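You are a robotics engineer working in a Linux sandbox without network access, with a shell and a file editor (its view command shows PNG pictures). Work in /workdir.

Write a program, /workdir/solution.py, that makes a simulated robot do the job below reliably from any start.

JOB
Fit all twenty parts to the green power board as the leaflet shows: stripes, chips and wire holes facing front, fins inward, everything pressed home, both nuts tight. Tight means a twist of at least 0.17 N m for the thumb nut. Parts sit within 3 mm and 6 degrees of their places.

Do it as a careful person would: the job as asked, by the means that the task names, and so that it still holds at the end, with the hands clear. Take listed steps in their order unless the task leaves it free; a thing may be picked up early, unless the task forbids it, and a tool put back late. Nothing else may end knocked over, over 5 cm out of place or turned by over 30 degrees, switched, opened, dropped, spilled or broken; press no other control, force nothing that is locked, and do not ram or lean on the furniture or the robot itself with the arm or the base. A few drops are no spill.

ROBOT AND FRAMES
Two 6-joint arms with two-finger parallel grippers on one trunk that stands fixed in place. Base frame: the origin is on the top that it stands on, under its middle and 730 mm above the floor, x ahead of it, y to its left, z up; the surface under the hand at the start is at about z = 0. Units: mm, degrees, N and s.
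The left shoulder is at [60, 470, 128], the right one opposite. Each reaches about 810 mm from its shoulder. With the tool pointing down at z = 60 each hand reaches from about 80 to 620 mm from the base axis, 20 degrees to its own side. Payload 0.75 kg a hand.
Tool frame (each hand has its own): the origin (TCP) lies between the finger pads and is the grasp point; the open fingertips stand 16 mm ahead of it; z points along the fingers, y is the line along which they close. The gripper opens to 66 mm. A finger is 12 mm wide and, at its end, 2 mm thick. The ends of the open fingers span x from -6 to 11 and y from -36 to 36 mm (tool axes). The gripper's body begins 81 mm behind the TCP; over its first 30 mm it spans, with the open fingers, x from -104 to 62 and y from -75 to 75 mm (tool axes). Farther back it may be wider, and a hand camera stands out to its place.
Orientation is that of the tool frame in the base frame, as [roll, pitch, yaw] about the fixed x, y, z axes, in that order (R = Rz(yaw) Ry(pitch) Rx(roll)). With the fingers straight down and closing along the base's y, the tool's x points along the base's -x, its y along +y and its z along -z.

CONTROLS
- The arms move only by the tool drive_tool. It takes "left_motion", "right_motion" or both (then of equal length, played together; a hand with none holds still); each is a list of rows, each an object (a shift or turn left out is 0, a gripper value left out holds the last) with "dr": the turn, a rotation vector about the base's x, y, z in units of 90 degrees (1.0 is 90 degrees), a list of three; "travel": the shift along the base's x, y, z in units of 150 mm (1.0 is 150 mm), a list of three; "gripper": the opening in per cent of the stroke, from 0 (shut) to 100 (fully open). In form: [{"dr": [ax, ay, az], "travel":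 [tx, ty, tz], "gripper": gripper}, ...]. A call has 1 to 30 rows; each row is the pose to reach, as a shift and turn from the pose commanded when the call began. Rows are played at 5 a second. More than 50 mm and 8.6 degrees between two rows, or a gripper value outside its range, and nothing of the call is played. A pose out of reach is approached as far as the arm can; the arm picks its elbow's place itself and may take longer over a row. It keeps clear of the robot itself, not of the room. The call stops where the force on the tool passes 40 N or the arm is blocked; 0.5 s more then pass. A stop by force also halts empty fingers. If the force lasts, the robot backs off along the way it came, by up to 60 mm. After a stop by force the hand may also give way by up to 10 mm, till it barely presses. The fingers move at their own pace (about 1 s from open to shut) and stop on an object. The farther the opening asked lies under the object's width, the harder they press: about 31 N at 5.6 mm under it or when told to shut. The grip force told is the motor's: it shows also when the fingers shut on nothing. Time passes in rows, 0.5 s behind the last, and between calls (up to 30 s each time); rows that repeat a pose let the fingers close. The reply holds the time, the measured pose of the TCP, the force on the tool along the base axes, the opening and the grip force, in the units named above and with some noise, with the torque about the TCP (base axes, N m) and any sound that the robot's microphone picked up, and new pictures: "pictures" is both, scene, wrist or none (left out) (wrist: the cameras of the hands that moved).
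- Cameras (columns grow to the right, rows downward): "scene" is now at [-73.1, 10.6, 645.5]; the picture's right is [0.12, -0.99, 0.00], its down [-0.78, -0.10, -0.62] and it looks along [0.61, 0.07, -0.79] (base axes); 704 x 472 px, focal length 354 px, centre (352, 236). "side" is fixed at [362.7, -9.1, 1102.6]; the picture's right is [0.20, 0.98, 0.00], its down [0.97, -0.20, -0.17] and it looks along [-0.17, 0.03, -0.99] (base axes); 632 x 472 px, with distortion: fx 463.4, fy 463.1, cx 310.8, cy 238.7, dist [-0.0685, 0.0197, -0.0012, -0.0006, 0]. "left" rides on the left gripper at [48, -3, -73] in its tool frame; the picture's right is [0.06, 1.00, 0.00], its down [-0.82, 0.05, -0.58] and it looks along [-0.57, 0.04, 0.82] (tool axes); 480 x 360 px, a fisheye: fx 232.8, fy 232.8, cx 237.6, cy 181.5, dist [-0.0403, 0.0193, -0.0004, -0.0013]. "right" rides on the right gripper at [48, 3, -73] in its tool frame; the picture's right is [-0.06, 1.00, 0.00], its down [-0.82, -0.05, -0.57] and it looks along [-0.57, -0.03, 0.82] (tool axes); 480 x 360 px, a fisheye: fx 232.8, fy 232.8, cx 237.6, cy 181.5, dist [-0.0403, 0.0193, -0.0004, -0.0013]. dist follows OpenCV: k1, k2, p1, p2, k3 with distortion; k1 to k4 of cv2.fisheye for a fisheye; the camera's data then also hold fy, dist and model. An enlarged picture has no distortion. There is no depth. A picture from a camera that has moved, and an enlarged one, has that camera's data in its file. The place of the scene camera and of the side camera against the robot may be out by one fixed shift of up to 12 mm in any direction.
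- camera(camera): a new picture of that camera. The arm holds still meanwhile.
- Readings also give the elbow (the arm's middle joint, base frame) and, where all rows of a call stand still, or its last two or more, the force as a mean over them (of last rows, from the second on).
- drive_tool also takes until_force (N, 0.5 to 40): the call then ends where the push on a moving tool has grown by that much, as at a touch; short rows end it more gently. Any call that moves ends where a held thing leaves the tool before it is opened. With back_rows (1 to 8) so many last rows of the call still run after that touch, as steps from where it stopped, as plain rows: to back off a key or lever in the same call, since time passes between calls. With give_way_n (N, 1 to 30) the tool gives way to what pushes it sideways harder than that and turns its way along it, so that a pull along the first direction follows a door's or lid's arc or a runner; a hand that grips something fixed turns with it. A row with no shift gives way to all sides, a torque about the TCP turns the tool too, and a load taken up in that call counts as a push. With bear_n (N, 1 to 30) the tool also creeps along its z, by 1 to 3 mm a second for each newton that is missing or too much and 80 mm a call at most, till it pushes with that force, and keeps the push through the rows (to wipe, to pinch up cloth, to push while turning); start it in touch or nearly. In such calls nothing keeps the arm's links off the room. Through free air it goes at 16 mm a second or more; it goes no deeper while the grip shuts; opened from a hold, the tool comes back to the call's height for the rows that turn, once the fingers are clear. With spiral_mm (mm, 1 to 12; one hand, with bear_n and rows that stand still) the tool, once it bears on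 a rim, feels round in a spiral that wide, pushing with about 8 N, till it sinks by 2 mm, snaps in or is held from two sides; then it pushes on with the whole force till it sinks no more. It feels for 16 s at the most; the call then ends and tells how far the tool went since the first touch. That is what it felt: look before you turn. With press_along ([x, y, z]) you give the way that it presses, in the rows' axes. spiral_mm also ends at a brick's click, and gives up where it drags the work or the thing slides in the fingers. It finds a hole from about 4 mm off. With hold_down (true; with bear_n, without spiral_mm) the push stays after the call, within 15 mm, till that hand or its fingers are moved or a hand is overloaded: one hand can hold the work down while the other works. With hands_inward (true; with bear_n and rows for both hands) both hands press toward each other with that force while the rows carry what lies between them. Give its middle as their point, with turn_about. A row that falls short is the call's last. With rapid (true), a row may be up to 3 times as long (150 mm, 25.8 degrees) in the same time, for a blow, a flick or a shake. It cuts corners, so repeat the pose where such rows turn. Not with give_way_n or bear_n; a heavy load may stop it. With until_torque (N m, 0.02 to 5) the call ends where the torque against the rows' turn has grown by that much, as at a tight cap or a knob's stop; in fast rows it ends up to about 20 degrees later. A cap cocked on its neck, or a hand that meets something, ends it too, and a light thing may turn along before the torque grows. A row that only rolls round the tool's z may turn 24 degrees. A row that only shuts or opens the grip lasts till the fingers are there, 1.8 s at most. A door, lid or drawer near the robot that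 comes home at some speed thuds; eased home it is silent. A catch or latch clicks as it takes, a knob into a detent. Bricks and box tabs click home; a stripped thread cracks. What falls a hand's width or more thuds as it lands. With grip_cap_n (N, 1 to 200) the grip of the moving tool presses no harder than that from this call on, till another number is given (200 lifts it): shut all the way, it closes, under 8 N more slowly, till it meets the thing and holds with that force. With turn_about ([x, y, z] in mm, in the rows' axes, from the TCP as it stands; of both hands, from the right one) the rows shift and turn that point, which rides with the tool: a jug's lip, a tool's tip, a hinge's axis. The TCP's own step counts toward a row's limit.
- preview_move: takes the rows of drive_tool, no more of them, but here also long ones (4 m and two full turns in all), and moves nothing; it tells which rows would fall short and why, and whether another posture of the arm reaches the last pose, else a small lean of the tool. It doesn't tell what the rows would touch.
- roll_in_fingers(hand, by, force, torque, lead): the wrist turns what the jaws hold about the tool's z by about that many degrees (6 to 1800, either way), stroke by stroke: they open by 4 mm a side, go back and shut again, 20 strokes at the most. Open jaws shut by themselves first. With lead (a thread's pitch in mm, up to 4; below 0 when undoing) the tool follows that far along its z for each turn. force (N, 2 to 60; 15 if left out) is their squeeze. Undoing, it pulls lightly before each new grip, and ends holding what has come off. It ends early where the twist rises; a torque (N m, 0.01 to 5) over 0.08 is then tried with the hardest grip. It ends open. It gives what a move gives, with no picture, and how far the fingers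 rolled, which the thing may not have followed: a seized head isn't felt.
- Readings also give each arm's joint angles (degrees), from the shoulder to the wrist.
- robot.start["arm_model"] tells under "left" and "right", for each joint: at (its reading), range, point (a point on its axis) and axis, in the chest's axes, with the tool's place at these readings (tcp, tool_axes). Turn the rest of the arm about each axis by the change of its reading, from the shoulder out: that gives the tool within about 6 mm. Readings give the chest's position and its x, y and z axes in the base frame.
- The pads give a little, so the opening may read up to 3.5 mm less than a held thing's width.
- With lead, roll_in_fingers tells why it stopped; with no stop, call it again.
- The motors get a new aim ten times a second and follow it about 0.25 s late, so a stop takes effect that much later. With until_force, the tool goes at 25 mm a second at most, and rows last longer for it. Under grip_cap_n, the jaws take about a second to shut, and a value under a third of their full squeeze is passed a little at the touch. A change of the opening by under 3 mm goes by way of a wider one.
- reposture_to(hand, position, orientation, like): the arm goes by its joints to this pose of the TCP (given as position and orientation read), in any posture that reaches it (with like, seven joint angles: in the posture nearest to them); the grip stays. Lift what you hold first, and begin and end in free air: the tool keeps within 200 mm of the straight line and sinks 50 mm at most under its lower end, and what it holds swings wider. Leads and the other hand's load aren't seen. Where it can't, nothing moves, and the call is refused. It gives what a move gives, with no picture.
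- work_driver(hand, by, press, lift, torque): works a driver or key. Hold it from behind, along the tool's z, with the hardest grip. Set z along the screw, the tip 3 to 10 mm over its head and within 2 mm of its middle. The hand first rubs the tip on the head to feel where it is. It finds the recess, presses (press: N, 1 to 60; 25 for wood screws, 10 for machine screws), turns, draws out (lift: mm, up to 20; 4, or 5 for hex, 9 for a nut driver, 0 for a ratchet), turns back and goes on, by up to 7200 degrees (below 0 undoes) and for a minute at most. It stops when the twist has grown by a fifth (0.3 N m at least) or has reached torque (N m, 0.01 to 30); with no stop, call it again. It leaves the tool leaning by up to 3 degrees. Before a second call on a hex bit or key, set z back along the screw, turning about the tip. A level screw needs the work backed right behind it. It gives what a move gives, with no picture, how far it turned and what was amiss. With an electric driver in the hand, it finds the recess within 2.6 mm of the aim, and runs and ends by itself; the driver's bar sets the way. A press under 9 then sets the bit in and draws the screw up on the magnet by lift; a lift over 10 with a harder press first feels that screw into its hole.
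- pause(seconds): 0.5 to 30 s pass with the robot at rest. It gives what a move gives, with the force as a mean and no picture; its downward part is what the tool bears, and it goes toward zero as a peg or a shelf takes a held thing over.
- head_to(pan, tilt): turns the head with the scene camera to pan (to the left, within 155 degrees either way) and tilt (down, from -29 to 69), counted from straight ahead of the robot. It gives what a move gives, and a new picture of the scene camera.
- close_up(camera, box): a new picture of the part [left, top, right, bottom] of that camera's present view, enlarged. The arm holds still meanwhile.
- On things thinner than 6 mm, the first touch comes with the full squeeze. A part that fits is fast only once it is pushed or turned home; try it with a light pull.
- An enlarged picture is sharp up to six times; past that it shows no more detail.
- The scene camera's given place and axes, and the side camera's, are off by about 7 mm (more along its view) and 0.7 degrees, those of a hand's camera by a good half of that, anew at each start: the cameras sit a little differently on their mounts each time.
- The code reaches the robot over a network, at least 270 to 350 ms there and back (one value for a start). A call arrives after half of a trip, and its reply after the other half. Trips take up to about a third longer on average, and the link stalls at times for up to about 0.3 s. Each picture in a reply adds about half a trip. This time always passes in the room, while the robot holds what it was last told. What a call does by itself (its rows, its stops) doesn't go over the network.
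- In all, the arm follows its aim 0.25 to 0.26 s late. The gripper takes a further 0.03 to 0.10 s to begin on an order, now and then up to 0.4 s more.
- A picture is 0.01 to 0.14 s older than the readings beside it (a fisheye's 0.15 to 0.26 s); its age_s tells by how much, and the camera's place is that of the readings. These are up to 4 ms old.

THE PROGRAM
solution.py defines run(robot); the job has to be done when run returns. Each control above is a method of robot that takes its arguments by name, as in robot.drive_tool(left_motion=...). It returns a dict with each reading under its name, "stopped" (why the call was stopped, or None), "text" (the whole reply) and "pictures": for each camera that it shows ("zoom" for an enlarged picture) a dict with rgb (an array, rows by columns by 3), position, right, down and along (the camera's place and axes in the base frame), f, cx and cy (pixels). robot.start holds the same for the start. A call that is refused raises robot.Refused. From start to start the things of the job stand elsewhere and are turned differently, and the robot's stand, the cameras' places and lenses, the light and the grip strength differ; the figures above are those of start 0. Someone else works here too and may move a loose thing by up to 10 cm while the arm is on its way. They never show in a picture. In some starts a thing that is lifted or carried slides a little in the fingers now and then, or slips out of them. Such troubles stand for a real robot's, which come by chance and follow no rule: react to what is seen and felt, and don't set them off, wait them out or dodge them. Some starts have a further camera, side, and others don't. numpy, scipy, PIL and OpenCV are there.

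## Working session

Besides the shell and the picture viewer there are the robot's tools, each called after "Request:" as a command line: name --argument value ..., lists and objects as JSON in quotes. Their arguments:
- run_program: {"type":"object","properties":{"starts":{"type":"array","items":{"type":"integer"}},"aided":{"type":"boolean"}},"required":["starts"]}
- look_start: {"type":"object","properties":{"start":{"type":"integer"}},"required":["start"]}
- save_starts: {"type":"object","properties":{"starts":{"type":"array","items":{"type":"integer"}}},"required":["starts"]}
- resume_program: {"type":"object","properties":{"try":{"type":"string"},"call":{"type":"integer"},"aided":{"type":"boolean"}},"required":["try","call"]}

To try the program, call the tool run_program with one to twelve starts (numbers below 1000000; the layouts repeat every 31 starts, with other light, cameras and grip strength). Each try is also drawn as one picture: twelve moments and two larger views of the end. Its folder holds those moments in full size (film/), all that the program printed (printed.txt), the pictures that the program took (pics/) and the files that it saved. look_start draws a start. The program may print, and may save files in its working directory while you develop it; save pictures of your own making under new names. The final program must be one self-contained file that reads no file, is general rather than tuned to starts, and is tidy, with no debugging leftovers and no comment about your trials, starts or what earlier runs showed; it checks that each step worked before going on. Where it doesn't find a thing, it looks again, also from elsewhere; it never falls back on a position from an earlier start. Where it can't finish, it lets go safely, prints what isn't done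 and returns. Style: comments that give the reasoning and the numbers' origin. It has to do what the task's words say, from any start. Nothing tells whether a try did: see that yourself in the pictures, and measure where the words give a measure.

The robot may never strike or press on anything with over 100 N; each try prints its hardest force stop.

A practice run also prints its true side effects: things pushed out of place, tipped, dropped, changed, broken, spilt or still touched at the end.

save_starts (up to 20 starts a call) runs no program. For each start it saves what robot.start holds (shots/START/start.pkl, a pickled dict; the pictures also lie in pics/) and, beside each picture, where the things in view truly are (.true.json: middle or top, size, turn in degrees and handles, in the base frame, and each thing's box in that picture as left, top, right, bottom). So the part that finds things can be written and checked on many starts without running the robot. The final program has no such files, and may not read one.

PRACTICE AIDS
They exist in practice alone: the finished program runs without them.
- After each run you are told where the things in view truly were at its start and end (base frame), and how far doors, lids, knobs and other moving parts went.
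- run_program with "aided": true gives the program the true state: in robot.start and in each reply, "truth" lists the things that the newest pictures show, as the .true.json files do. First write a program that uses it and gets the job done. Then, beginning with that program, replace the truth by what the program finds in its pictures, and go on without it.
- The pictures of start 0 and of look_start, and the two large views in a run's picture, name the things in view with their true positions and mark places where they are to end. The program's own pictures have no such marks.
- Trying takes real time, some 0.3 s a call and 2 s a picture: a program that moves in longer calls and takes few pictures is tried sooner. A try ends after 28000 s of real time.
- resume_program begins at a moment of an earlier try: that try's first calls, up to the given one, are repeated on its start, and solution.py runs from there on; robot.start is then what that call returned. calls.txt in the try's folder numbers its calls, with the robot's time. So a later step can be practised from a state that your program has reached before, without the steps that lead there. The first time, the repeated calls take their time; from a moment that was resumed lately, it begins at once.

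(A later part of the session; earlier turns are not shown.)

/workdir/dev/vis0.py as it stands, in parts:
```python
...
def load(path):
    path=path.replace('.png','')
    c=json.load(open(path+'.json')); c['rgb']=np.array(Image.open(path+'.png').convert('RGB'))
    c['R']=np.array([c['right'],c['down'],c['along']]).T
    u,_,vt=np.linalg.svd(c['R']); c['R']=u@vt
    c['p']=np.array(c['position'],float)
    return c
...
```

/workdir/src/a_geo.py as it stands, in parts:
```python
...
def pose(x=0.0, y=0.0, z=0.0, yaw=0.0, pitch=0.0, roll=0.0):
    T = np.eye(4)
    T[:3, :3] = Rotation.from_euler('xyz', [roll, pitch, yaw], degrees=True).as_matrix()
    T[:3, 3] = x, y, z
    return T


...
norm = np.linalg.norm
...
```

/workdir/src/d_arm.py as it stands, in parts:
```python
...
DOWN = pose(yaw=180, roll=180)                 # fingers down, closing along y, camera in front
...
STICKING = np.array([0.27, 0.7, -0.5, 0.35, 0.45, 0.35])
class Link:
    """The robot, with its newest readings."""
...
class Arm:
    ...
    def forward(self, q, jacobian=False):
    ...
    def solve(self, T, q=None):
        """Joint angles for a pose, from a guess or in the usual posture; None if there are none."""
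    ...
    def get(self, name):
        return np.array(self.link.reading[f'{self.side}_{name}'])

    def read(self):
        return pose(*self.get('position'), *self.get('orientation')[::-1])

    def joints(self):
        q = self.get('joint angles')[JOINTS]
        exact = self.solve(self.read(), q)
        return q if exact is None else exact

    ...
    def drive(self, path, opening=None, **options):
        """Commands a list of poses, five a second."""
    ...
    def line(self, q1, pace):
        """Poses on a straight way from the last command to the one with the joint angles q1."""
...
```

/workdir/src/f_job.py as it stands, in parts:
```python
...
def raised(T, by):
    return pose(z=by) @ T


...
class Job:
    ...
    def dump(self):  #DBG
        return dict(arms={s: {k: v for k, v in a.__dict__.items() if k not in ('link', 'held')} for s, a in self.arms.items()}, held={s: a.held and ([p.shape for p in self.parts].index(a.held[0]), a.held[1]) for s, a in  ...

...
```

View /workdir/start0/pics/000_scene.png

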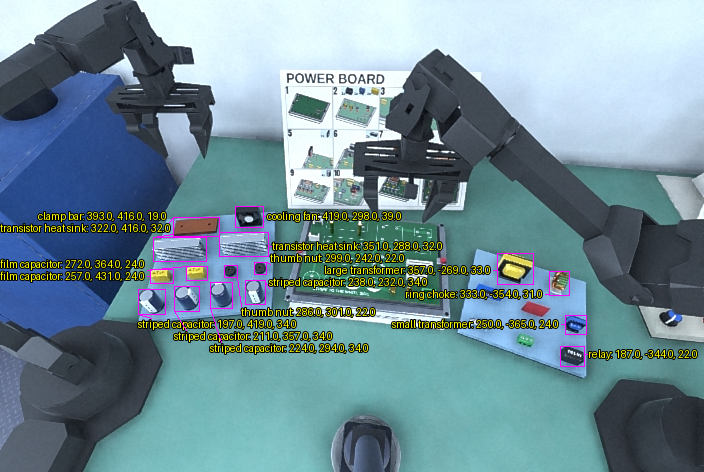

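```bash
cd /workdir && ls runs runs/010_start3 | head -80 && cat runs/010_start3/log.txt | cut -c1-220 | tail -90
```

```text
runs:
002_start1
003_start1
004_start1
005_start1
006_start1
006_start2
007_start1
007_start10
007_start2
007_start3
007_start5
007_start7
008_start10
008_start2
008_start5
009_start1
009_start2
010_start1
010_start2
010_start3

runs/010_start3:
calls.txt
data.pkl
f0002_mount.pkl
f0004_mount.pkl
f0007_search.pkl
f0009_search.pkl
f0011_search.pkl
f0013_bearings.pkl
f0015_bearings.pkl
f0018_bearings.pkl
f0020_bearings.pkl
f0024_bearings.pkl
f0025_part.pkl
f0027_bearings.pkl
f0030_part.pkl
f0034_bearings.pkl
f0035_part.pkl
f0037_bearings.pkl
f0039_bearings.pkl
f0050_bearings.pkl
f0051_part.pkl
f0055_bearings.pkl
f0056_part.pkl
film
film.png
log.txt
pics
printed.txt
s0021_surveyed.state
s0039_over.state
solution.py
1 2s    drive l 7  [346.2, 499.9, 279.8] F [-5.6, -1.4, -3.6] o 39.9 0.0 
2 2s   fit mount q0.98 144 [ 0.07 -1.6   4.25 -0.06  0.01  0.1 ]  +- [0.23 0.18 0.25 0.12 0.13 0.08]
3 4s    drive r 4  [351.9, -499.1, 271.9] F [0.7, 0.2, -4.5] o 39.9 0.0 
4 4s   fit mount q0.97 149 [ 2.96 -0.24  3.21 -0.08  0.07 -0.02]  +- [0.22 0.18 0.24 0.12 0.13 0.08]
7 7s   fit search q0.97 782 [-15.16  -2.73  23.63   0.08   0.15   0.09]  +- [0.17 0.05 0.24 0.05 0.05 0.03]
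9 7s   fit search q0.95 548 [ 0.99  0.65 -0.36  0.02  0.05 -0.11]  +- [0.12 0.14 0.18 0.03 0.03 0.02]
11 7s   fit search q0.92 542 [-1.52 -1.53 -0.03 -0.1  -0.08  0.78]  +- [0.19 0.08 0.21 0.05 0.05 0.03]
11 7s board [365.81  73.06  22.     0.     0.     0.09] {'left': array([342.99, 430.65,  14.  ,   0.  ,   0.  ,  -0.11]), 'right': array([ 394.2 , -261.18,   14.  ,    0.  ,    0.  ,  -11.22])}
12 15s    drive l 13  [282.3, 137.0, 180.6] F [-3.4, 6.4, -2.1] o 66.1 0.0 
13 15s   fit bearings q0.89 490 [ 1.05 -1.48 -1.05  2.73  2.88  0.33] [-4.4  16.48 -1.05  2.81  2.81 -2.67] +- [0.12 0.11 0.31 0.14 0.15 0.06]
14 19s    drive l 10  [299.2, 434.0, 175.9] F [6.7, -1.9, 1.6] o 66.1 0.1 
15 19s   fit bearings q0.94 574 [-0.89 -2.15 -4.18  1.09  0.57 -0.43] [-0.89 -2.15 -4.18  1.09  0.57 -0.43] +- [0.05 0.07 0.13 0.09 0.08 0.03]
16 22s    drive l 5  [343.3, 497.6, 279.0] F [-6.4, -0.5, -4.6] o 39.9 0.1 
17 26s    drive r 17  [286.8, 11.5, 180.1] F [-7.0, -15.0, -5.7] o 66.1 0.0 
18 26s   fit bearings q0.89 533 [ 0.7  -0.7   0.98  3.62  4.3   1.76] [-19.12   6.5    0.98   3.73   4.2   -1.23] +- [0.1  0.1  0.27 0.12 0.14 0.04]
19 30s    drive r 10  [333.4, -265.9, 158.6] F [6.7, 4.4, 1.9] o 66.1 0.2 
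20 30s   fit bearings q0.75 656 [ 9.18  9.78  9.95 -0.42  1.75 -0.12] [ 9.18  9.78  9.95 -0.42  1.75 -0.12] +- [0.07 0.09 0.22 0.19 0.17 0.05]
21 33s    drive r 9  [343.9, -488.4, 272.1] F [-1.9, 1.2, -5.3] o 39.9 0.0 
22 35s    drive r 8  [297.5, -321.4, 135.5] F [0.3, -0.9, 3.7] o 47.9 0.0 
23 39s    drive r 15  [295.6, -324.2, 74.8] F [2.1, 1.5, 0.0] o 47.9 0.2 
23 39s   sag [ 0.5  -0.28  0.12 -0.99  0.36  0.98] miss [ 0.96 -1.53 -0.89  0.76 -0.42 -0.03]
24 39s   fit bearings q0.95 527 [-0.33 -0.53  1.95  0.62 -1.06  0.01] [-0.33 -0.53  1.95  0.62 -1.06  0.01] +- [0.07 0.07 0.17 0.15 0.08 0.05]
25 39s   fit part q0.91 238 [ 0.09 -0.04 -0.57  0.04 -0.14  0.09]  +- [0.03 0.05 0.07 0.14 0.06 0.07]
26 44s    drive r 16  [293.9, -326.7, 38.6] F [0.8, -0.3, -2.3] o 47.9 0.1 
26 44s   sag [ 0.73 -0.4   0.3  -1.32  0.44  1.64] miss [ 1.14 -0.64  0.17  0.29 -0.06  0.2 ]
26 44s   at grip, by readings [ 1.14 -0.64  0.17  0.29 -0.06  0.2 ]
27 44s   fit bearings q0.96 565 [ 1.08  1.19 -0.17 -0.04  0.42  0.02] [ 1.08  1.19 -0.17 -0.04  0.42  0.02] +- [0.06 0.06 0.1  0.09 0.05 0.05]
27 44s   at grip, seen [ 2.13 -2.06 -0.01  0.16 -0.46  0.23]
28 47s    drive r 2  [294.3, -326.2, 38.7] F [1.5, 0.4, -0.2] o 28.9 26.0 
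28 47s   shut [ 1.88 -1.48 -0.08  0.06 -0.47  0.23]
29 48s    drive r 5  [292.2, -326.4, 58.7] F [-0.5, -0.1, -6.0] o 28.9 26.3 
30 48s   fit part q0.97 179 [-0.34 -0.09  0.27 -0.08 -1.13 -0.15]  +- [0.03 0.02 0.05 0.12 0.09 0.09]
30 48s   hold [-2.09 -0.09  0.3  -0.08 -0.67 -0.15]
31 51s    drive r 5  [292.0, -323.5, 126.8] F [0.3, 0.5, -4.5] o 28.9 25.6 
32 54s    drive r 10  [388.0, -41.3, 130.3] F [-7.9, -11.1, -3.0] o 28.9 25.7 
33 58s    drive r 16  [386.9, -42.1, 63.5] F [-1.3, -0.4, -1.5] o 28.9 25.7 
33 58s   sag [ 0.29  0.59  0.71 -0.75 -0.32  0.48] miss [-1.87 -1.43 11.61  0.15  0.86 -0.63]
34 58s   fit bearings q0.98 664 [ 2.21  3.58  0.41  0.28 -0.24  0.44] [ 2.21  3.58  0.41  0.28 -0.24  0.44] +- [0.02 0.05 0.09 0.07 0.08 0.03]
35 58s   fit part q0.96 180 [ 0.    0.03  0.01 -0.3  -0.01 -0.12]  +- [0.03 0.02 0.05 0.12 0.09 0.09]
35 58s   hold [-2.09 -0.05  0.32 -0.38 -0.68 -0.27]
36 63s    drive r 13  [387.3, -37.1, 60.3] F [1.7, 3.2, -0.9] o 28.9 26.6 
36 63s   sag [ 0.3   0.77  0.61 -0.7  -0.28  0.55] miss [-0.    0.27  1.2   0.08  0.13  0.05]
36 63s   by readings [-0.06  0.23 10.8  -0.08  0.13 -0.05]
37 63s   fit bearings q0.98 642 [ 0.17  0.03  0.15  0.01 -0.03 -0.03] [ 0.17  0.03  0.15  0.01 -0.03 -0.03] +- [0.02 0.05 0.09 0.07 0.07 0.03]
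37 63s   seen [-0.23  0.2  10.65 -0.1   0.16 -0.02]
38 67s    drive r 13  [387.4, -38.5, 59.6] F [4.6, 5.8, 0.3] o 28.9 25.3 
38 67s   sag [ 0.28  0.93  0.68 -0.81 -0.12  0.57] miss [-0.02 -1.13  1.98  0.4   0.16  0.02]
38 67s   by readings [-0.08 -1.31 10.03 -0.4   0.17 -0.01]
39 67s   fit bearings q0.98 630 [ 0.    0.07 -0.13  0.   -0.02  0.03] [ 0.    0.07 -0.13  0.   -0.02  0.03] +- [0.02 0.05 0.09 0.07 0.08 0.03]
39 67s   seen [-0.08 -1.38 10.16 -0.4   0.19 -0.04]
40 69s    drive r 2  [388.0, -37.4, 59.5] F [3.2, 3.0, 0.0] o 28.9 25.9 
40 69s 9 [ 0.53 -0.15 10.01 -0.1  -0.01 -0.03]
41 70s    drive r 2  [388.5, -36.8, 59.6] F [3.5, 2.3, 0.3] o 28.9 25.9 
41 70s 7 [ 1.09  0.51 10.12 -0.   -0.22 -0.03]
42 71s    drive r 2  [389.2, -36.0, 59.3] F [4.8, 5.1, 1.1] o 28.9 26.0 
42 71s 5 [ 1.74  1.42  9.75  0.3  -0.32 -0.02]
43 72s    drive r 2  [388.6, -36.3, 57.7] F [0.3, -0.1, -0.5] o 28.9 26.2 
43 72s 3 [ 1.1   1.16  8.17  0.32 -0.32 -0.09]
44 74s    drive r 2  [389.3, -35.9, 57.4] F [3.9, 4.8, 1.9] o 28.9 26.2 
44 74s 1 [ 1.81  1.59  7.84  0.41 -0.42 -0.09]
45 75s    drive r 2  [388.5, -36.5, 54.4] F [-1.0, 0.1, 1.1] o 28.9 26.3 
45 75s -1 [ 0.95  0.99  4.86  0.33 -0.42 -0.04]
46 76s    drive r 2  [388.5, -36.5, 54.3] F [1.5, 2.1, 2.5] o 28.9 25.9 
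46 76s -3 [ 0.92  1.04  4.75  0.43 -0.42 -0.04]
47 78s    drive r 2  [388.5, -36.3, 53.5] F [2.5, 2.2, 7.2] o 28.9 25.6 
47 78s -6 [ 0.89  1.17  3.91  0.32 -0.31  0.06]
48 79s    drive r 2  [388.3, -36.9, 50.7] F [1.1, 0.4, 3.9] o 28.9 26.2 
48 79s -9 [ 0.61  0.65  1.12  0.44 -0.4   0.11]
49 80s    drive r 2  [388.4, -36.9, 49.3] F [-0.4, -1.0, 5.4] o 28.9 26.2 
49 80s -12 [ 0.68  0.65 -0.3   0.44 -0.39  0.13]
50 80s   fit bearings q0.97 587 [-0.23  0.1  -0.25 -0.07 -0.08 -0.03] [-0.23  0.1  -0.25 -0.07 -0.08 -0.03] +- [0.02 0.05 0.08 0.08 0.07 0.03]
51 80s   fit part q0.95 182 [ 0.16 -0.05 -0.2   0.35 -0.94  0.2 ]  +- [0.03 0.02 0.05 0.12 0.08 0.09]
51 80s   hold [-1.94 -0.11  0.08 -0.03 -1.62 -0.08]
51 80s seen [ 0.87  0.44  0.18  0.17 -1.25 -0.03]
52 83s    drive r 4  [387.5, -37.0, 51.8] F [-6.0, -8.0, -2.6] o 28.9 26.0 
52 83s -12 [-0.31  0.31  2.52  0.37 -0.55 -0.18]
53 85s    drive r 2  [387.5, -36.7, 52.1] F [-4.2, -4.9, -2.2] o 44.8 0.0 
54 86s    drive r 5  [386.6, -38.0, 73.7] F [-0.9, -1.0, -5.4] o 44.8 0.1 
55 86s   fit bearings q0.97 680 [ 0.45 -0.48  0.21 -0.03  0.15  0.13] [ 0.45 -0.48  0.21 -0.03  0.15  0.13] +- [0.03 0.05 0.1  0.07 0.09 0.03]
56 86s   fit part q0.92 251 [-0.14  0.23 -0.73 -0.03 -1.34 -0.02]  +- [0.03 0.04 0.07 0.14 0.08 0.08]
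```

```bash
cd /workdir && cat > dev/an1.py <<'E'
import pickle, numpy as np, sys
np.set_printoptions(precision=2, suppress=True, linewidth=220)
for run in sys.argv[1:]:
    D=pickle.load(open(f'runs/{run}/data.pkl','rb'))
    rows=[]
    for side,cmd,q,qc,J,w,opt,n in D:
        if side!='right' or qc is None: continue
        # J: mm/deg ; deg/deg
        Jl=J[:3]*180/np.pi/1000; Ja=J[3:]
        tau=Jl.T@w[:3]+Ja.T@w[3:]
        print(n,'dq',q-qc,'tau',tau,'q',q.round(0),opt or '')
        rows.append((q-qc,tau))
    dq,tau=np.array(rows).transpose(1,0,2)
    for j in range(6):
        A=np.c_[dq[:,j],np.ones(len(dq))]
        c=np.linalg.lstsq(A,tau[:,j],rcond=None)[0]
        print(j,c,np.std(A@c-tau[:,j]),np.std(tau[:,j]))
E
python dev/an1.py 010_start3 010_start1 | cut -c1-200
```

```text
3 dq [ 0.15  0.78  0.79  0.1  -0.56  0.06] tau [ 0.1   1.21  1.01  0.1  -0.36 -0.02] q [ -6. -11.  94.   0.  98.  -6.] 
17 dq [ 0.12  0.03  0.32 -0.77  0.07 -0.14] tau [-0.02  1.96  3.71  0.05  3.09 -0.02] q [ 65.  41.  37.  -1. 103.  65.] 
19 dq [ 0.31  1.15 -0.46 -0.73  0.5   0.49] tau [-0.18 -0.23 -2.55 -0.02 -1.43  0.03] q [ 35.  -2. 106.   4.  76.  37.] 
21 dq [ 0.46  0.16  0.63 -0.16 -0.32  0.72] tau [0.25 0.96 1.65 0.11 0.15 0.04] q [ -7. -14.  96.   5.  97.  -5.] 
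22 dq [ 0.31 -0.87 -0.55 -0.66  0.85  0.45] tau [-0.24 -0.84 -0.8  -0.12  0.23 -0.  ] q [ 29. -12. 121.   5.  70.  42.] 
23 dq [ 0.5  -0.28  0.12 -0.99  0.36  0.98] tau [ 0.03 -0.18 -0.96  0.03 -0.56  0.02] q [ 29.  -7. 129.   4.  58.  43.] 
26 dq [ 0.73 -0.4   0.3  -1.32  0.44  1.64] tau [-0.22  0.45  0.19 -0.09 -0.25  0.03] q [ 29.  -4. 134.   5.  49.  42.] 
28 dq [ 0.73 -0.35  0.23 -1.23  0.4   1.58] tau [-0.05  0.09 -0.22  0.01 -0.19  0.02] q [ 29.  -4. 134.   5.  49.  42.] 
29 dq [ 0.66  0.34  0.58 -1.29  0.41  1.73] tau [ 0.04  1.48  1.47 -0.07 -0.09 -0.  ] q [ 29.  -6. 132.   5.  54.  42.] 
31 dq [ 0.55  0.62  0.54 -0.94  0.01  1.07] tau [ 0.06  1.02  0.88 -0.06 -0.33 -0.01] q [ 28. -12. 123.   6.  70.  42.] 
32 dq [ 0.22 -0.39  1.18 -0.98 -0.33  0.19] tau [-0.29  1.37  3.28 -0.21  2.51  0.01] q [50. 40. 49.  6. 91. 52.] 
33 dq [ 0.29  0.59  0.71 -0.75 -0.32  0.48] tau [ 0.43  0.81  0.65  0.05  0.16 -0.01] q [50. 41. 58.  7. 80. 52.] 
36 dq [ 0.3   0.77  0.61 -0.7  -0.28  0.55] tau [ 0.3   0.26 -0.61  0.09 -0.7   0.01] q [51. 42. 58.  6. 80. 53.] 
38 dq [ 0.28  0.93  0.68 -0.81 -0.12  0.57] tau [-0.08 -0.55 -1.83  0.11 -1.36  0.01] q [51. 42. 58.  6. 80. 53.] 
40 dq [ 0.26  0.95  0.45 -0.89  0.15  0.61] tau [-0.39 -0.04 -0.83 -0.12 -0.61  0.01] q [51. 42. 58.  6. 79. 53.] 
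41 dq [ 0.3   0.87  0.19 -0.99  0.28  0.67] tau [-0.73 -0.23 -0.89 -0.27 -0.6  -0.01] q [51. 42. 58.  6. 79. 53.] 
42 dq [ 0.26  0.79  0.03 -0.88  0.23  0.6 ] tau [-0.4  -0.86 -1.87 -0.08 -1.19  0.02] q [51. 42. 58.  6. 79. 53.] 
43 dq [ 0.29  0.59  0.31 -0.87  0.13  0.7 ] tau [-0.14  0.39  0.24 -0.08  0.1  -0.01] q [51. 42. 58.  6. 78. 53.] 
44 dq [ 0.27  0.57  0.03 -0.89  0.29  0.68] tau [-0.08 -1.24 -1.91 -0.01 -1.01 -0.01] q [51. 42. 58.  6. 78. 53.] 
45 dq [ 0.32  0.43  0.48 -0.94  0.06  0.69] tau [ 0.46 -0.52 -0.15  0.14  0.15  0.01] q [51. 42. 59.  6. 78. 53.] 
46 dq [ 0.3   0.26  0.44 -0.88  0.19  0.65] tau [ 0.07 -1.33 -1.19  0.11 -0.3  -0.01] q [51. 42. 59.  6. 78. 53.] 
47 dq [ 0.31  0.29 -0.05 -0.85  0.79  0.57] tau [-0.34 -3.72 -2.55 -0.05 -0.24  0.02] q [51. 42. 59.  6. 78. 53.] 
48 dq [ 0.29 -0.01  0.47 -0.85  0.43  0.5 ] tau [-0.29 -1.81 -1.04 -0.1   0.17 -0.01] q [51. 42. 60.  6. 77. 53.] 
49 dq [ 0.28 -0.1   0.33 -0.85  0.66  0.48] tau [-0.11 -2.46 -0.94 -0.03  0.58 -0.01] q [51. 42. 60.  6. 77. 53.] 
52 dq [ 0.4   0.12  1.5  -1.02 -0.76  0.89] tau [-0.03  1.92  3.1  -0.27  1.74 -0.02] q [51. 42. 60.  6. 77. 53.] 
53 dq [ 0.42  0.16  1.37 -1.02 -0.67  0.92] tau [-0.03  1.27  2.21 -0.14  1.38 -0.  ] q [51. 42. 59.  6. 78. 53.] 
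54 dq [ 0.18  2.22  0.84 -0.75 -0.25  0.28] tau [ 0.04  2.76  1.68 -0.11  0.03 -0.01] q [50. 42. 55.  7. 83. 53.] 
0 [ 0.14 -0.12] 0.2542261503800852 0.25517408090468163
1 [ 0.53 -0.13] 1.3743192243145421 1.4117385900681305
2 [ 2.65 -1.12] 1.2074390738753717 1.7142598748298075
3 [0.17 0.11] 0.10055930723567247 0.11146790512529033
4 [-0.86  0.12] 0.9826274972696931 1.0463645783594326
5 [ 0.01 -0.01] 0.015590225826320005 0.016475567978790975
3 dq [-0.2   1.55 -0.4   0.05  0.26 -0.09] tau [-0.08  1.26  1.11 -0.06 -0.3   0.03] q [ -6. -11.  93.   0.  99.  -6.] 
17 dq [ 0.16  0.32 -0.62 -0.8   0.82 -0.08] tau [-0.45  1.74  3.45 -0.11  2.65 -0.03] q [ 66.  37.  43.  -1. 100.  66.] 
19 dq [ 0.34  1.47 -0.54 -0.53  0.49  0.71] tau [ 0.21 -0.13 -2.24  0.12 -1.3   0.  ] q [36.  3. 97.  3. 81. 37.] 
21 dq [-0.08 -0.07  0.17 -0.17  0.5  -0.2 ] tau [ 0.08  1.01  1.23 -0.02 -0.05  0.04] q [ -8. -12.  92.   3. 100.  -7.] 
22 dq [ 0.18 -1.47  0.42 -0.32  0.03  0.42] tau [-0.18 -0.82 -0.89 -0.15  0.11 -0.02] q [ 23.  -9. 118.   4.  70.  13.] 
23 dq [-0.1  -0.2   0.37 -0.17 -0.1   0.1 ] tau [ 0.14 -0.17 -1.26  0.17 -0.75  0.05] q [ 23.  -3. 124.   4.  59.  13.] 
26 dq [ 0.27 -0.23  0.43 -0.58  0.14  0.7 ] tau [ 0.1   0.45  0.56  0.01 -0.07  0.01] q [ 24.   2. 127.   4.  51.  13.] 
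28 dq [ 0.25 -0.29  0.45 -0.61  0.08  0.7 ] tau [ 0.1  -0.   -0.16  0.06 -0.16  0.02] q [ 24.   2. 127.   4.  51.  13.] 
29 dq [ 0.15  0.57  0.96 -0.54 -0.3   0.7 ] tau [-0.18  1.51  1.08 -0.2  -0.29 -0.04] q [ 24.  -1. 126.   4.  56.  13.] 
31 dq [ 0.33  0.43  0.74 -0.58 -0.01  0.56] tau [ 0.07  1.33  0.96  0.01 -0.36  0.03] q [ 24.  -7. 118.   4.  71.  13.] 
32 dq [-0.01 -0.4   0.77 -0.69  0.    0.01] tau [-0.02  2.2   3.74 -0.05  2.61 -0.02] q [51. 41. 46.  3. 93. 51.] 
33 dq [ 0.42  0.96  0.3  -0.84  0.06  0.51] tau [-0.37 -0.81 -1.53 -0.01 -0.96  0.03] q [51. 43. 56.  3. 83. 51.] 
36 dq [ 0.32  0.9   0.88 -0.96 -0.18  0.54] tau [ 0.54  0.66  0.3   0.11  0.   -0.03] q [51. 42. 58.  3. 80. 52.] 
38 dq [ 0.12  0.8   0.76 -0.85 -0.39  0.22] tau [ 0.02  0.07 -0.32 -0.05 -0.4  -0.02] q [51. 42. 57.  4. 80. 52.] 
40 dq [-0.03  0.57  0.54 -0.78 -0.23 -0.07] tau [-0.44 -1.45 -2.36 -0.07 -1.35 -0.02] q [51. 42. 58.  4. 80. 52.] 
41 dq [-0.01  0.48  0.34 -0.77  0.05 -0.06] tau [-0.59 -0.04 -0.67 -0.12 -0.46  0.01] q [51. 42. 58.  4. 80. 52.] 
42 dq [ 0.05  0.29  0.43 -0.81 -0.12 -0.01] tau [-0.31 -1.23 -1.55 -0.02 -0.73 -0.03] q [51. 42. 58.  4. 80. 52.] 
43 dq [ 0.08  0.3   0.18 -0.8   0.1   0.01] tau [-0.41 -1.15 -1.73 -0.04 -0.92 -0.01] q [51. 42. 58.  4. 80. 52.] 
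44 dq [ 0.1   0.19  0.64 -0.86 -0.16  0.  ] tau [-0.27  0.12  0.31 -0.06  0.26 -0.04] q [51. 42. 59.  3. 79. 52.] 
45 dq [ 0.11  0.06  0.52 -0.88 -0.06  0.01] tau [-0.49 -0.88 -0.9  -0.13 -0.27 -0.02] q [51. 42. 59.  3. 79. 52.] 
46 dq [ 0.18 -0.04  0.59 -0.83 -0.25  0.04] tau [-0.1  -1.46 -1.73  0.08 -0.76  0.  ] q [51. 42. 59.  3. 78. 52.] 
47 dq [ 0.19 -0.12  0.21 -0.83  0.21  0.05] tau [-0.25 -0.36  0.35 -0.04  0.61 -0.01] q [51. 42. 59.  3. 78. 52.] 
48 dq [ 0.18 -0.34  0.14 -0.85  0.32  0.53] tau [-0.41 -4.89 -3.14 -0.03 -0.24  0.03] q [51. 42. 59.  3. 78. 52.] 
49 dq [ 0.22 -0.45 -0.29 -0.87  0.72  0.56] tau [-0.06 -7.19 -4.93  0.11 -0.67 -0.  ] q [51. 42. 59.  3. 78. 52.] 
52 dq [ 0.2   0.23  0.57 -0.85 -0.1   0.49] tau [-0.01  0.39  0.66 -0.07  0.43  0.  ] q [51. 42. 59.  4. 79. 52.] 
53 dq [ 0.22  0.26  0.5  -0.83  0.08  0.61] tau [ 0.14  0.65  1.62 -0.04  1.07  0.04] q [51. 42. 59.  4. 79. 52.] 
54 dq [ 0.2   1.93  1.36 -0.82 -0.54  0.41] tau [-0.19  2.16  1.07 -0.09 -0.24  0.02] q [51. 42. 55.  4. 84. 53.] 
0 [ 0.44 -0.19] 0.2497943877565645 0.2574361121740014
1 [ 1.07 -0.56] 1.8156264612694082 1.9586267067552392
2 [ 0.95 -0.62] 1.8072755644089624 1.855135317866347
3 [ 0.02 -0.01] 0.08537143800484708 0.08551996961127195
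4 [ 0.77 -0.13] 0.9047741140503578 0.9361812122647022
5 [ 0.01 -0.  ] 0.025154646461925667 0.025338291927907947
```

```bash
cd /workdir && sed -n 1,200p runs/010_start3/calls.txt | cut -c1-200 | tail -22; python - <<'E'
import pickle
d=pickle.load(open('/workdir/shots/0/start.pkl','rb'))
print(d.keys()); print(d['arm_model']['right']); print(d['text'][:1500] if 'text' in d else '')
E
```

```text
35 58.9 s close_up
36 62.6 s drive_tool
37 63.0 s close_up
38 66.7 s drive_tool
39 67.1 s close_up
40 68.6 s drive_tool
41 69.9 s drive_tool
42 71.2 s drive_tool
43 72.5 s drive_tool
44 73.7 s drive_tool
45 75.0 s drive_tool
46 76.3 s drive_tool
47 77.6 s drive_tool
48 78.8 s drive_tool
49 80.0 s drive_tool
50 80.4 s close_up
51 81.0 s close_up
52 82.9 s drive_tool
53 84.6 s drive_tool
54 86.5 s drive_tool
55 86.8 s close_up
56 87.4 s close_up
dict_keys(['stopped', 'text', 'time_s', 'left_position', 'left_orientation', 'left_force', 'left_ft_torque', 'left_opening', 'left_gripper_force', 'left_joint angles', 'left_elbow', 'right_position', 'right_orientation', 'right_force', 'right_ft_torque', 'right_opening', 'right_gripper_force', 'right_joint angles', 'right_elbow', 'chest position', 'chest axes', 'head pan, tilt', 'pictures', 'arm_model'])
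{'at': [63.06, 39.3, 0.0, 26.58, -0.01, 115.0, 62.94], 'range': [[-175.0, 175.0], [-104.0, 70.0], [0.0, 0.0], [2.0, 178.0], [-175.0, 175.0], [-105.0, 126.0], [-175.0, 175.0]], 'point': [[60.0, -470.0, -48.0], [60.0, -470.0, 0.0], [60.0, -470.0, 0.0], [167.0, -259.5, 194.5], [249.7, -96.8, 276.2], [291.0, -15.4, 317.1], [290.3, -16.9, 212.3]], 'axis': [[0.0, 0.0, 1.0], [-0.8915, 0.4531, 0.0], [0.0, 0.0, 0.0], [-0.8915, 0.4531, 0.0], [0.4135, 0.8136, 0.4087], [-0.8914, 0.4532, -0.0002], [-0.0068, -0.0137, -0.9999]], 'slides': [False, False, False, False, False, False, False], 'tcp': [289.7, -18.2, 117.4], 'tool_axes': [[-1.0, -0.0012, 0.006], [-0.0013, 0.9999, -0.0137], [-0.006, -0.0137, -0.9999]]}
time_s: 0.0
left_position: [386.0, 355.0, 247.7]
left_orientation: [179.9, -0.6, 180.0]
left_force: [0.7, 0.0, -0.1]
left_ft_torque: [0.02, 0.06, 0.02]
left_opening: 66.0
left_gripper_force: 0.1
left_joint angles: [19.4, -2.1, 0.0, 88.8, 0.1, 93.9, 19.4]
left_elbow: [106.2, 454.0, 430.1]
right_position: [289.7, -18.1, 245.3]
right_orientation: [-179.2, -0.3, -179.9]
right_force: [-0.7, -1.2, -1.5]
right_ft_torque: [0.01, -0.03, 0.02]
right_opening: 66.0
right_gripper_force: 0.0
right_joint angles: [63.1, 39.3, 0.0, 26.6, 0.0, 115.0, 62.9]
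right_elbow: [167.0, -260.0, 322.1]
chest position: [-0.1, 0.1, 128.1]
chest axes: [[1.0, 0.0, 0.0], [0.0, 1.0, 0.0], [0.0, 0.0, 1.0]]
head pan, tilt: [7.0, 52.0]
```

```bash
cd /workdir && python - <<'E'
import pickle,glob
for s in range(12):
    try: d=pickle.load(open(f'/workdir/shots/{s}/start.pkl','rb'))
    except Exception as e: continue
    print(s,*[f"{h[0]} {d[h+'_position']} {d[h+'_orientation']} {d[h+'_force']}" for h in ('left','right')])
E
cat > exp/e3.py <<'E'
def run(robot):
    link = Link(robot)
    x0 = link.reading['right_position'][0]
    arm = Arm(link, 'right')
    arm.command[:3, :3] = DOWN[:3, :3]
    out = []
    def go(tag, qs, **kw):
        arm.drive([arm.forward(q) for q in qs], **kw)
        out.append((tag, np.array(qs), arm.joints(), arm.read(), arm.get('force'), arm.get('ft_torque'), link.reading['time_s']))
    for name, T in (('far', pose(385, -60, 135) @ DOWN), ('near', pose(290, -330, 135) @ DOWN)):
        q0 = arm.solve(T)
        arm.drive(arm.line(q0, 45))
        down = arm.solve(raised(T, -1), q0) - q0
        sg = np.where(np.abs(down) > 0.01, np.sign(down), 1)
        out.append((name, q0, down, arm.forward(q0, True)[1]))
        # hysteresis loops
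        for s in list(np.arange(0, 1.5, 0.15)) + list(np.arange(1.5, -1.5, -0.15)) + list(np.arange(-1.5, 0.8, 0.15)):
            go('loop', [q0 + s * sg * (0.5, 1, 1, 1, 1, 1)])
        away = -12 * down - np.array([0.8, 0, 0, 1.2, 0, 1.2]) * sg
        for n in (1, 3, 8):
            for k in range(6):
                go(f'app{n}', [q0 + away] * 3 + [q0 + away * (1 - (i + 1) / n) for i in range(n)])
        for k in range(6):
            go('dith', [q0 + away * (-1) ** k] * 2 + [q0 + STICKING * size * (-1) ** i for i, size in enumerate(np.linspace(3, 0.8, 10))] + [q0] * 2)
        _pk.dump(out, open('id.pkl', 'wb'))
E
python build.py exp/e3.py
```

```text
0 l [386.0, 355.0, 247.7] [179.9, -0.6, 180.0] [0.7, 0.0, -0.1] r [289.7, -18.1, 245.3] [-179.2, -0.3, -179.9] [-0.7, -1.2, -1.5]
1 l [288.2, 387.3, 273.6] [179.8, -0.4, -180.0] [0.5, 0.2, -0.8] r [395.9, -469.6, 204.5] [179.9, -0.6, 179.9] [0.0, 0.6, 1.2]
2 l [282.5, 309.6, 355.4] [179.7, -0.3, 179.9] [0.4, -0.1, 0.3] r [396.3, -469.8, 204.7] [-179.9, -0.5, -179.7] [0.6, 0.6, -0.6]
3 l [288.3, 303.9, 297.8] [179.7, -0.3, 179.9] [0.4, 0.7, 0.3] r [396.2, -470.2, 204.3] [179.9, -0.6, 179.8] [0.4, 0.3, 0.3]
4 l [327.2, 318.3, 320.7] [179.8, -0.3, 180.0] [0.2, -0.3, -0.7] r [289.7, -16.8, 245.7] [-179.3, -0.3, -179.9] [0.5, 0.9, 0.5]
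5 l [336.0, 381.7, 248.7] [179.8, -0.4, 179.9] [0.1, 0.7, -0.2] r [395.9, -469.9, 204.4] [-179.9, -0.6, 180.0] [0.9, -0.8, 0.6]
6 l [301.3, 290.5, 322.3] [179.6, -0.4, 179.9] [-0.9, 0.5, -0.2] r [289.3, -23.1, 246.0] [-179.3, -0.4, -179.9] [-0.6, -1.2, -0.5]
7 l [280.9, 310.7, 357.8] [179.7, -0.3, 180.0] [0.1, 0.5, 0.1] r [396.0, -469.6, 204.2] [179.9, -0.6, -179.9] [0.2, 0.1, -0.8]
8 l [310.7, 280.7, 285.5] [179.7, -0.5, -180.0] [0.4, 0.4, -0.1] r [288.1, -33.6, 245.4] [-179.2, -0.4, -179.9] [0.0, -1.1, -0.6]
9 l [306.5, 285.4, 321.9] [179.6, -0.4, -180.0] [0.5, -0.1, 0.1] r [290.2, -14.1, 245.7] [-179.4, -0.3, -179.8] [0.2, 0.1, 0.7]
10 l [325.7, 476.9, 270.9] [179.9, -0.6, -179.9] [-0.6, 0.2, -0.1] r [396.1, -471.1, 204.6] [-179.9, -0.6, -179.9] [0.5, -0.1, -0.3]
11 l [300.3, 292.5, 350.4] [179.6, -0.4, 179.9] [0.4, -0.3, -0.1] r [396.3, -470.5, 204.4] [-179.9, -0.6, 179.9] [0.6, 0.5, 0.8]
```

Request:
run_program --starts '[1,3]'

```text
start 1: the program ran to its end; ended at 239 s after 142 calls; force stops 0; side effects: none; picture: runs/011_start1/film.png
truly, at the start (base frame, mm): transistor heat sink middle [331.0, 484.0, 32.0], turned -89.0 degrees; transistor heat sink middle [333.0, 353.0, 32.0], turned -89.0 degrees; cooling fan middle [402.0, 349.0, 39.0], turned 1.0 degrees; clamp bar middle [401.0, 470.0, 19.0], turned -89.0 degrees; film capacitor middle [270.0, 513.0, 24.0], turned -89.0 degrees; film capacitor middle [271.0, 444.0, 24.0], turned -89.0 degrees; large transformer middle [451.0, -199.0, 33.0], turned -79.0 degrees; small transformer middle [397.0, -332.0, 24.0], turned -79.0 degrees; ring choke middle [467.0, -285.0, 31.0], turned 11.0 degrees; relay middle [332.0, -341.0, 22.0], turned -79.0 degrees; thumb nut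 middle [272.0, 379.0, 22.0], turned -89.0 degrees; thumb nut middle [273.0, 319.0, 22.0], turned -89.0 degrees; striped capacitor middle [209.0, 513.0, 34.0], turned -89.0 degrees; striped capacitor middle [210.0, 449.0, 34.0], turned 1.0 degrees; striped capacitor middle [211.0, 385.0, 34.0], turned 91.0 degrees; striped capacitor middle [212.0, 322.0, 34.0], turned -89.0 degrees
truly, at the end (base frame, mm): transistor heat sink middle [331.0, 484.0, 32.0], turned -89.0 degrees; transistor heat sink middle [333.0, 353.0, 32.0], turned -89.0 degrees; cooling fan middle [402.0, 349.0, 39.0], turned 1.0 degrees; clamp bar middle [401.0, 470.0, 19.0], turned -89.0 degrees; film capacitor middle [270.0, 513.0, 24.0], turned -89.0 degrees; film capacitor middle [271.0, 444.0, 24.0], turned -89.0 degrees; large transformer middle [451.0, -199.0, 33.0], turned -79.0 degrees; small transformer middle [397.0, -332.0, 24.0], turned -79.0 degrees; ring choke middle [467.0, -285.0, 31.0], turned 11.0 degrees; relay middle [332.0, -341.0, 22.0], turned -79.0 degrees; thumb nut middle [272.0, 379.0, 22.0], turned -89.0 degrees; thumb nut middle [273.0, 319.0, 22.0], turned -89.0 degrees; striped capacitor middle [209.0, 513.0, 34.0], turned -89.0 degrees; striped capacitor middle [210.0, 449.0, 34.0], turned 1.0 degrees; striped capacitor middle [211.0, 385.0, 34.0], turned 91.0 degrees; striped capacitor middle [212.0, 322.0, 34.0], turned -89.0 degrees

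start 3: the program ran to its end; ended at 231 s after 142 calls; force stops 0; side effects: none; picture: runs/011_start3/film.png
truly, at the start (base frame, mm): transistor heat sink middle [362.0, 493.0, 32.0], turned -90.0 degrees; transistor heat sink middle [361.0, 362.0, 32.0], turned -90.0 degrees; cooling fan middle [430.0, 356.0, 39.0], turned 0.0 degrees; clamp bar middle [431.0, 477.0, 19.0], turned -90.0 degrees; film capacitor middle [301.0, 522.0, 24.0], turned -90.0 degrees; film capacitor middle [301.0, 453.0, 24.0], turned -90.0 degrees; large transformer middle [459.0, -242.0, 33.0], turned -101.0 degrees; small transformer middle [359.0, -345.0, 24.0], turned -101.0 degrees; ring choke middle [442.0, -328.0, 31.0], turned -11.0 degrees; relay middle [295.0, -328.0, 22.0], turned -101.0 degrees; thumb nut middle [301.0, 388.0, 22.0], turned -90.0 degrees; thumb nut middle [300.0, 328.0, 22.0], turned -90.0 degrees; striped capacitor middle [240.0, 523.0, 34.0], turned -90.0 degrees; striped capacitor middle [240.0, 460.0, 34.0], turned 0.0 degrees; striped capacitor middle [239.0, 396.0, 34.0], turned 90.0 degrees; striped capacitor middle [239.0, 332.0, 34.0], turned -90.0 degrees
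truly, at the end (base frame, mm): transistor heat sink middle [362.0, 493.0, 32.0], turned -90.0 degrees; transistor heat sink middle [361.0, 362.0, 32.0], turned -90.0 degrees; cooling fan middle [430.0, 356.0, 39.0], turned 0.0 degrees; clamp bar middle [431.0, 477.0, 19.0], turned -90.0 degrees; film capacitor middle [301.0, 522.0, 24.0], turned -90.0 degrees; film capacitor middle [301.0, 453.0, 24.0], turned -90.0 degrees; large transformer middle [459.0, -242.0, 33.0], turned -101.0 degrees; small transformer middle [359.0, -345.0, 24.0], turned -101.0 degrees; ring choke middle [442.0, -328.0, 31.0], turned -11.0 degrees; relay middle [295.0, -328.0, 22.0], turned -101.0 degrees; thumb nut middle [301.0, 388.0, 22.0], turned -90.0 degrees; thumb nut middle [300.0, 328.0, 22.0], turned -90.0 degrees; striped capacitor middle [240.0, 523.0, 34.0], turned -90.0 degrees; striped capacitor middle [240.0, 460.0, 34.0], turned 0.0 degrees; striped capacitor middle [239.0, 396.0, 34.0], turned 90.0 degrees; striped capacitor middle [239.0, 332.0, 34.0], turned -90.0 degrees
```

```bash
cd /workdir && cat > dev/an2.py <<'E'
import pickle, numpy as np, sys, cv2
np.set_printoptions(precision=2, suppress=True, linewidth=220)
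img=np.full((4*220,6*260,3),255,np.uint8); r=-1
for run in sys.argv[1:]:
    D=pickle.load(open(f'runs/{run}/id.pkl','rb'))
    blocks=[]
    for d in D:
        if d[0] in('far','near'): blocks.append((d,[]))
        else: blocks[-1][1].append(d)
    for (name,q0,down,J),L in blocks:
        r+=1
        print(run,name,'q0',q0,'down/mm',down*10,'lever',np.linalg.norm(J[:3],axis=0))
        loop=[d for d in L if d[0]=='loop']
        for j in range(6):
            o=np.array([j*260+130,r*220+110]); pts=np.array([(d[1][-1][j]-q0[j],-(d[2][j]-q0[j])) for d in loop])*60+o
            cv2.line(img,tuple((o+(-100,100)).tolist()),tuple((o+(100,-100)).tolist()),(200,200,200))
            cv2.polylines(img,[pts.round().astype(np.int32)],False,(0,0,200),1,cv2.LINE_AA)
            for p in pts: cv2.circle(img,tuple(p.round().astype(int).tolist()),2,(0,0,0),-1)
            cv2.putText(img,f'{name} j{j}',tuple((o+(-120,-90)).tolist()),0,0.5,(0,0,0))
        for tag in ('app1','app3','app8','dith'):
            dq=np.array([d[2]-q0 for d in L if d[0]==tag]); p=dq@J[:3].T
            print(' ',tag,'mean dq',dq.mean(0),'sd',dq.std(0),'pos',p.mean(0),'sd',p.std(0))
cv2.imwrite('tmp/m.png',img)
E
python dev/an2.py 011_start1 011_start3
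```

```text
011_start1 far q0 [51.58 35.66 54.78  0.03 89.59 51.54] down/mm [-0.    0.02  1.87  0.   -1.89 -0.  ] lever [9.13 9.13 6.31 3.49 3.49 0.  ]
  app1 mean dq [-0.19  0.86 -0.57 -0.44  0.68 -0.19] sd [0.08 0.05 0.33 0.11 0.24 0.23] pos [ 2.39 -2.23 -4.88] sd [0.5  0.64 1.99]
  app3 mean dq [-0.07  0.89 -0.53 -0.52  0.76  0.05] sd [0.11 0.04 0.46 0.12 0.34 0.1 ] pos [ 1.51 -2.05 -5.34] sd [0.67 0.4  2.21]
  app8 mean dq [-0.09  0.91 -0.6  -0.5   0.75  0.01] sd [0.07 0.05 0.5  0.16 0.42 0.13] pos [ 1.76 -1.88 -5.12] sd [0.51 0.37 2.9 ]
  dith mean dq [ 0.08  1.38  0.08 -0.19  0.32  0.27] sd [0.08 0.08 0.3  0.05 0.17 0.08] pos [ -0.8   -0.94 -13.01] sd [0.78 0.59 1.73]
011_start1 near q0 [ 31.31 -13.84 123.05   0.02  70.82  31.26] down/mm [-0.    0.67  1.39  0.   -2.06 -0.  ] lever [4.7  4.7  7.18 3.29 3.49 0.  ]
  app1 mean dq [-0.06 -0.1  -0.69 -0.4   1.09  0.08] sd [0.13 0.04 0.15 0.11 0.09 0.18] pos [ 0.62 -1.48  3.85] sd [0.67 0.66 0.67]
  app3 mean dq [-0.01 -0.2  -0.76 -0.39  1.06  0.19] sd [0.19 0.02 0.13 0.04 0.17 0.26] pos [ 0.93 -1.02  4.72] sd [0.41 0.9  0.7 ]
  app8 mean dq [-0.02 -0.25 -0.67 -0.4   0.97  0.19] sd [0.12 0.04 0.14 0.09 0.13 0.31] pos [ 0.76 -1.16  4.47] sd [0.42 0.3  0.65]
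  dith mean dq [-0.04  0.17 -0.19 -0.13  0.68  0.12] sd [0.14 0.11 0.08 0.06 0.14 0.22] pos [-0.83 -1.23  0.14] sd [0.21 0.52 0.7 ]
011_start3 far q0 [51.57 35.68 54.72  0.04 89.63 51.51] down/mm [ 0.    0.02  1.87 -0.   -1.89 -0.  ] lever [9.13 9.13 6.31 3.49 3.49 0.  ]
  app1 mean dq [ 0.01  1.14 -0.68 -0.46  0.83  0.28] sd [0.03 0.04 0.16 0.07 0.13 0.05] pos [ 0.95 -1.21 -6.83] sd [0.22 0.23 0.96]
  app3 mean dq [-0.03  1.1  -0.7  -0.5   0.88  0.12] sd [0.05 0.02 0.27 0.13 0.22 0.09] pos [ 1.3  -1.63 -6.4 ] sd [0.23 0.31 1.52]
  app8 mean dq [-0.05  1.04 -0.37 -0.43  0.54  0.13] sd [0.02 0.04 0.36 0.15 0.3  0.13] pos [ 1.22 -1.55 -7.6 ] sd [0.37 0.12 1.95]
  dith mean dq [ 0.05  1.3  -0.15 -0.28  0.53  0.43] sd [0.05 0.04 0.1  0.08 0.1  0.08] pos [ -0.33  -1.22 -11.1 ] sd [0.42 0.35 0.77]
011_start3 near q0 [ 31.28 -13.82 123.03   0.03  70.83  31.22] down/mm [ 0.    0.67  1.39  0.   -2.06 -0.  ] lever [4.7  4.7  7.18 3.29 3.49 0.  ]
  app1 mean dq [-0.03  0.11 -0.82 -0.34  1.18  0.16] sd [0.09 0.04 0.16 0.12 0.18 0.07] pos [ 0.78 -0.97  3.53] sd [0.36 0.29 0.91]
  app3 mean dq [ 0.01 -0.14 -0.7  -0.39  1.18  0.29] sd [0.06 0.08 0.13 0.1  0.14 0.06] pos [ 0.24 -1.34  4.1 ] sd [0.35 0.35 0.36]
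  app8 mean dq [ 0.01 -0.23 -0.75 -0.32  1.15  0.21] sd [0.07 0.02 0.08 0.16 0.08 0.15] pos [ 0.41 -0.96  4.82] sd [0.23 0.31 0.41]
  dith mean dq [ 0.02  0.17 -0.21 -0.09  0.81  0.32] sd [0.08 0.09 0.08 0.08 0.1  0.1 ] pos [-1.38 -1.06  0.2 ] sd [0.34 0.4  0.6 ]
```

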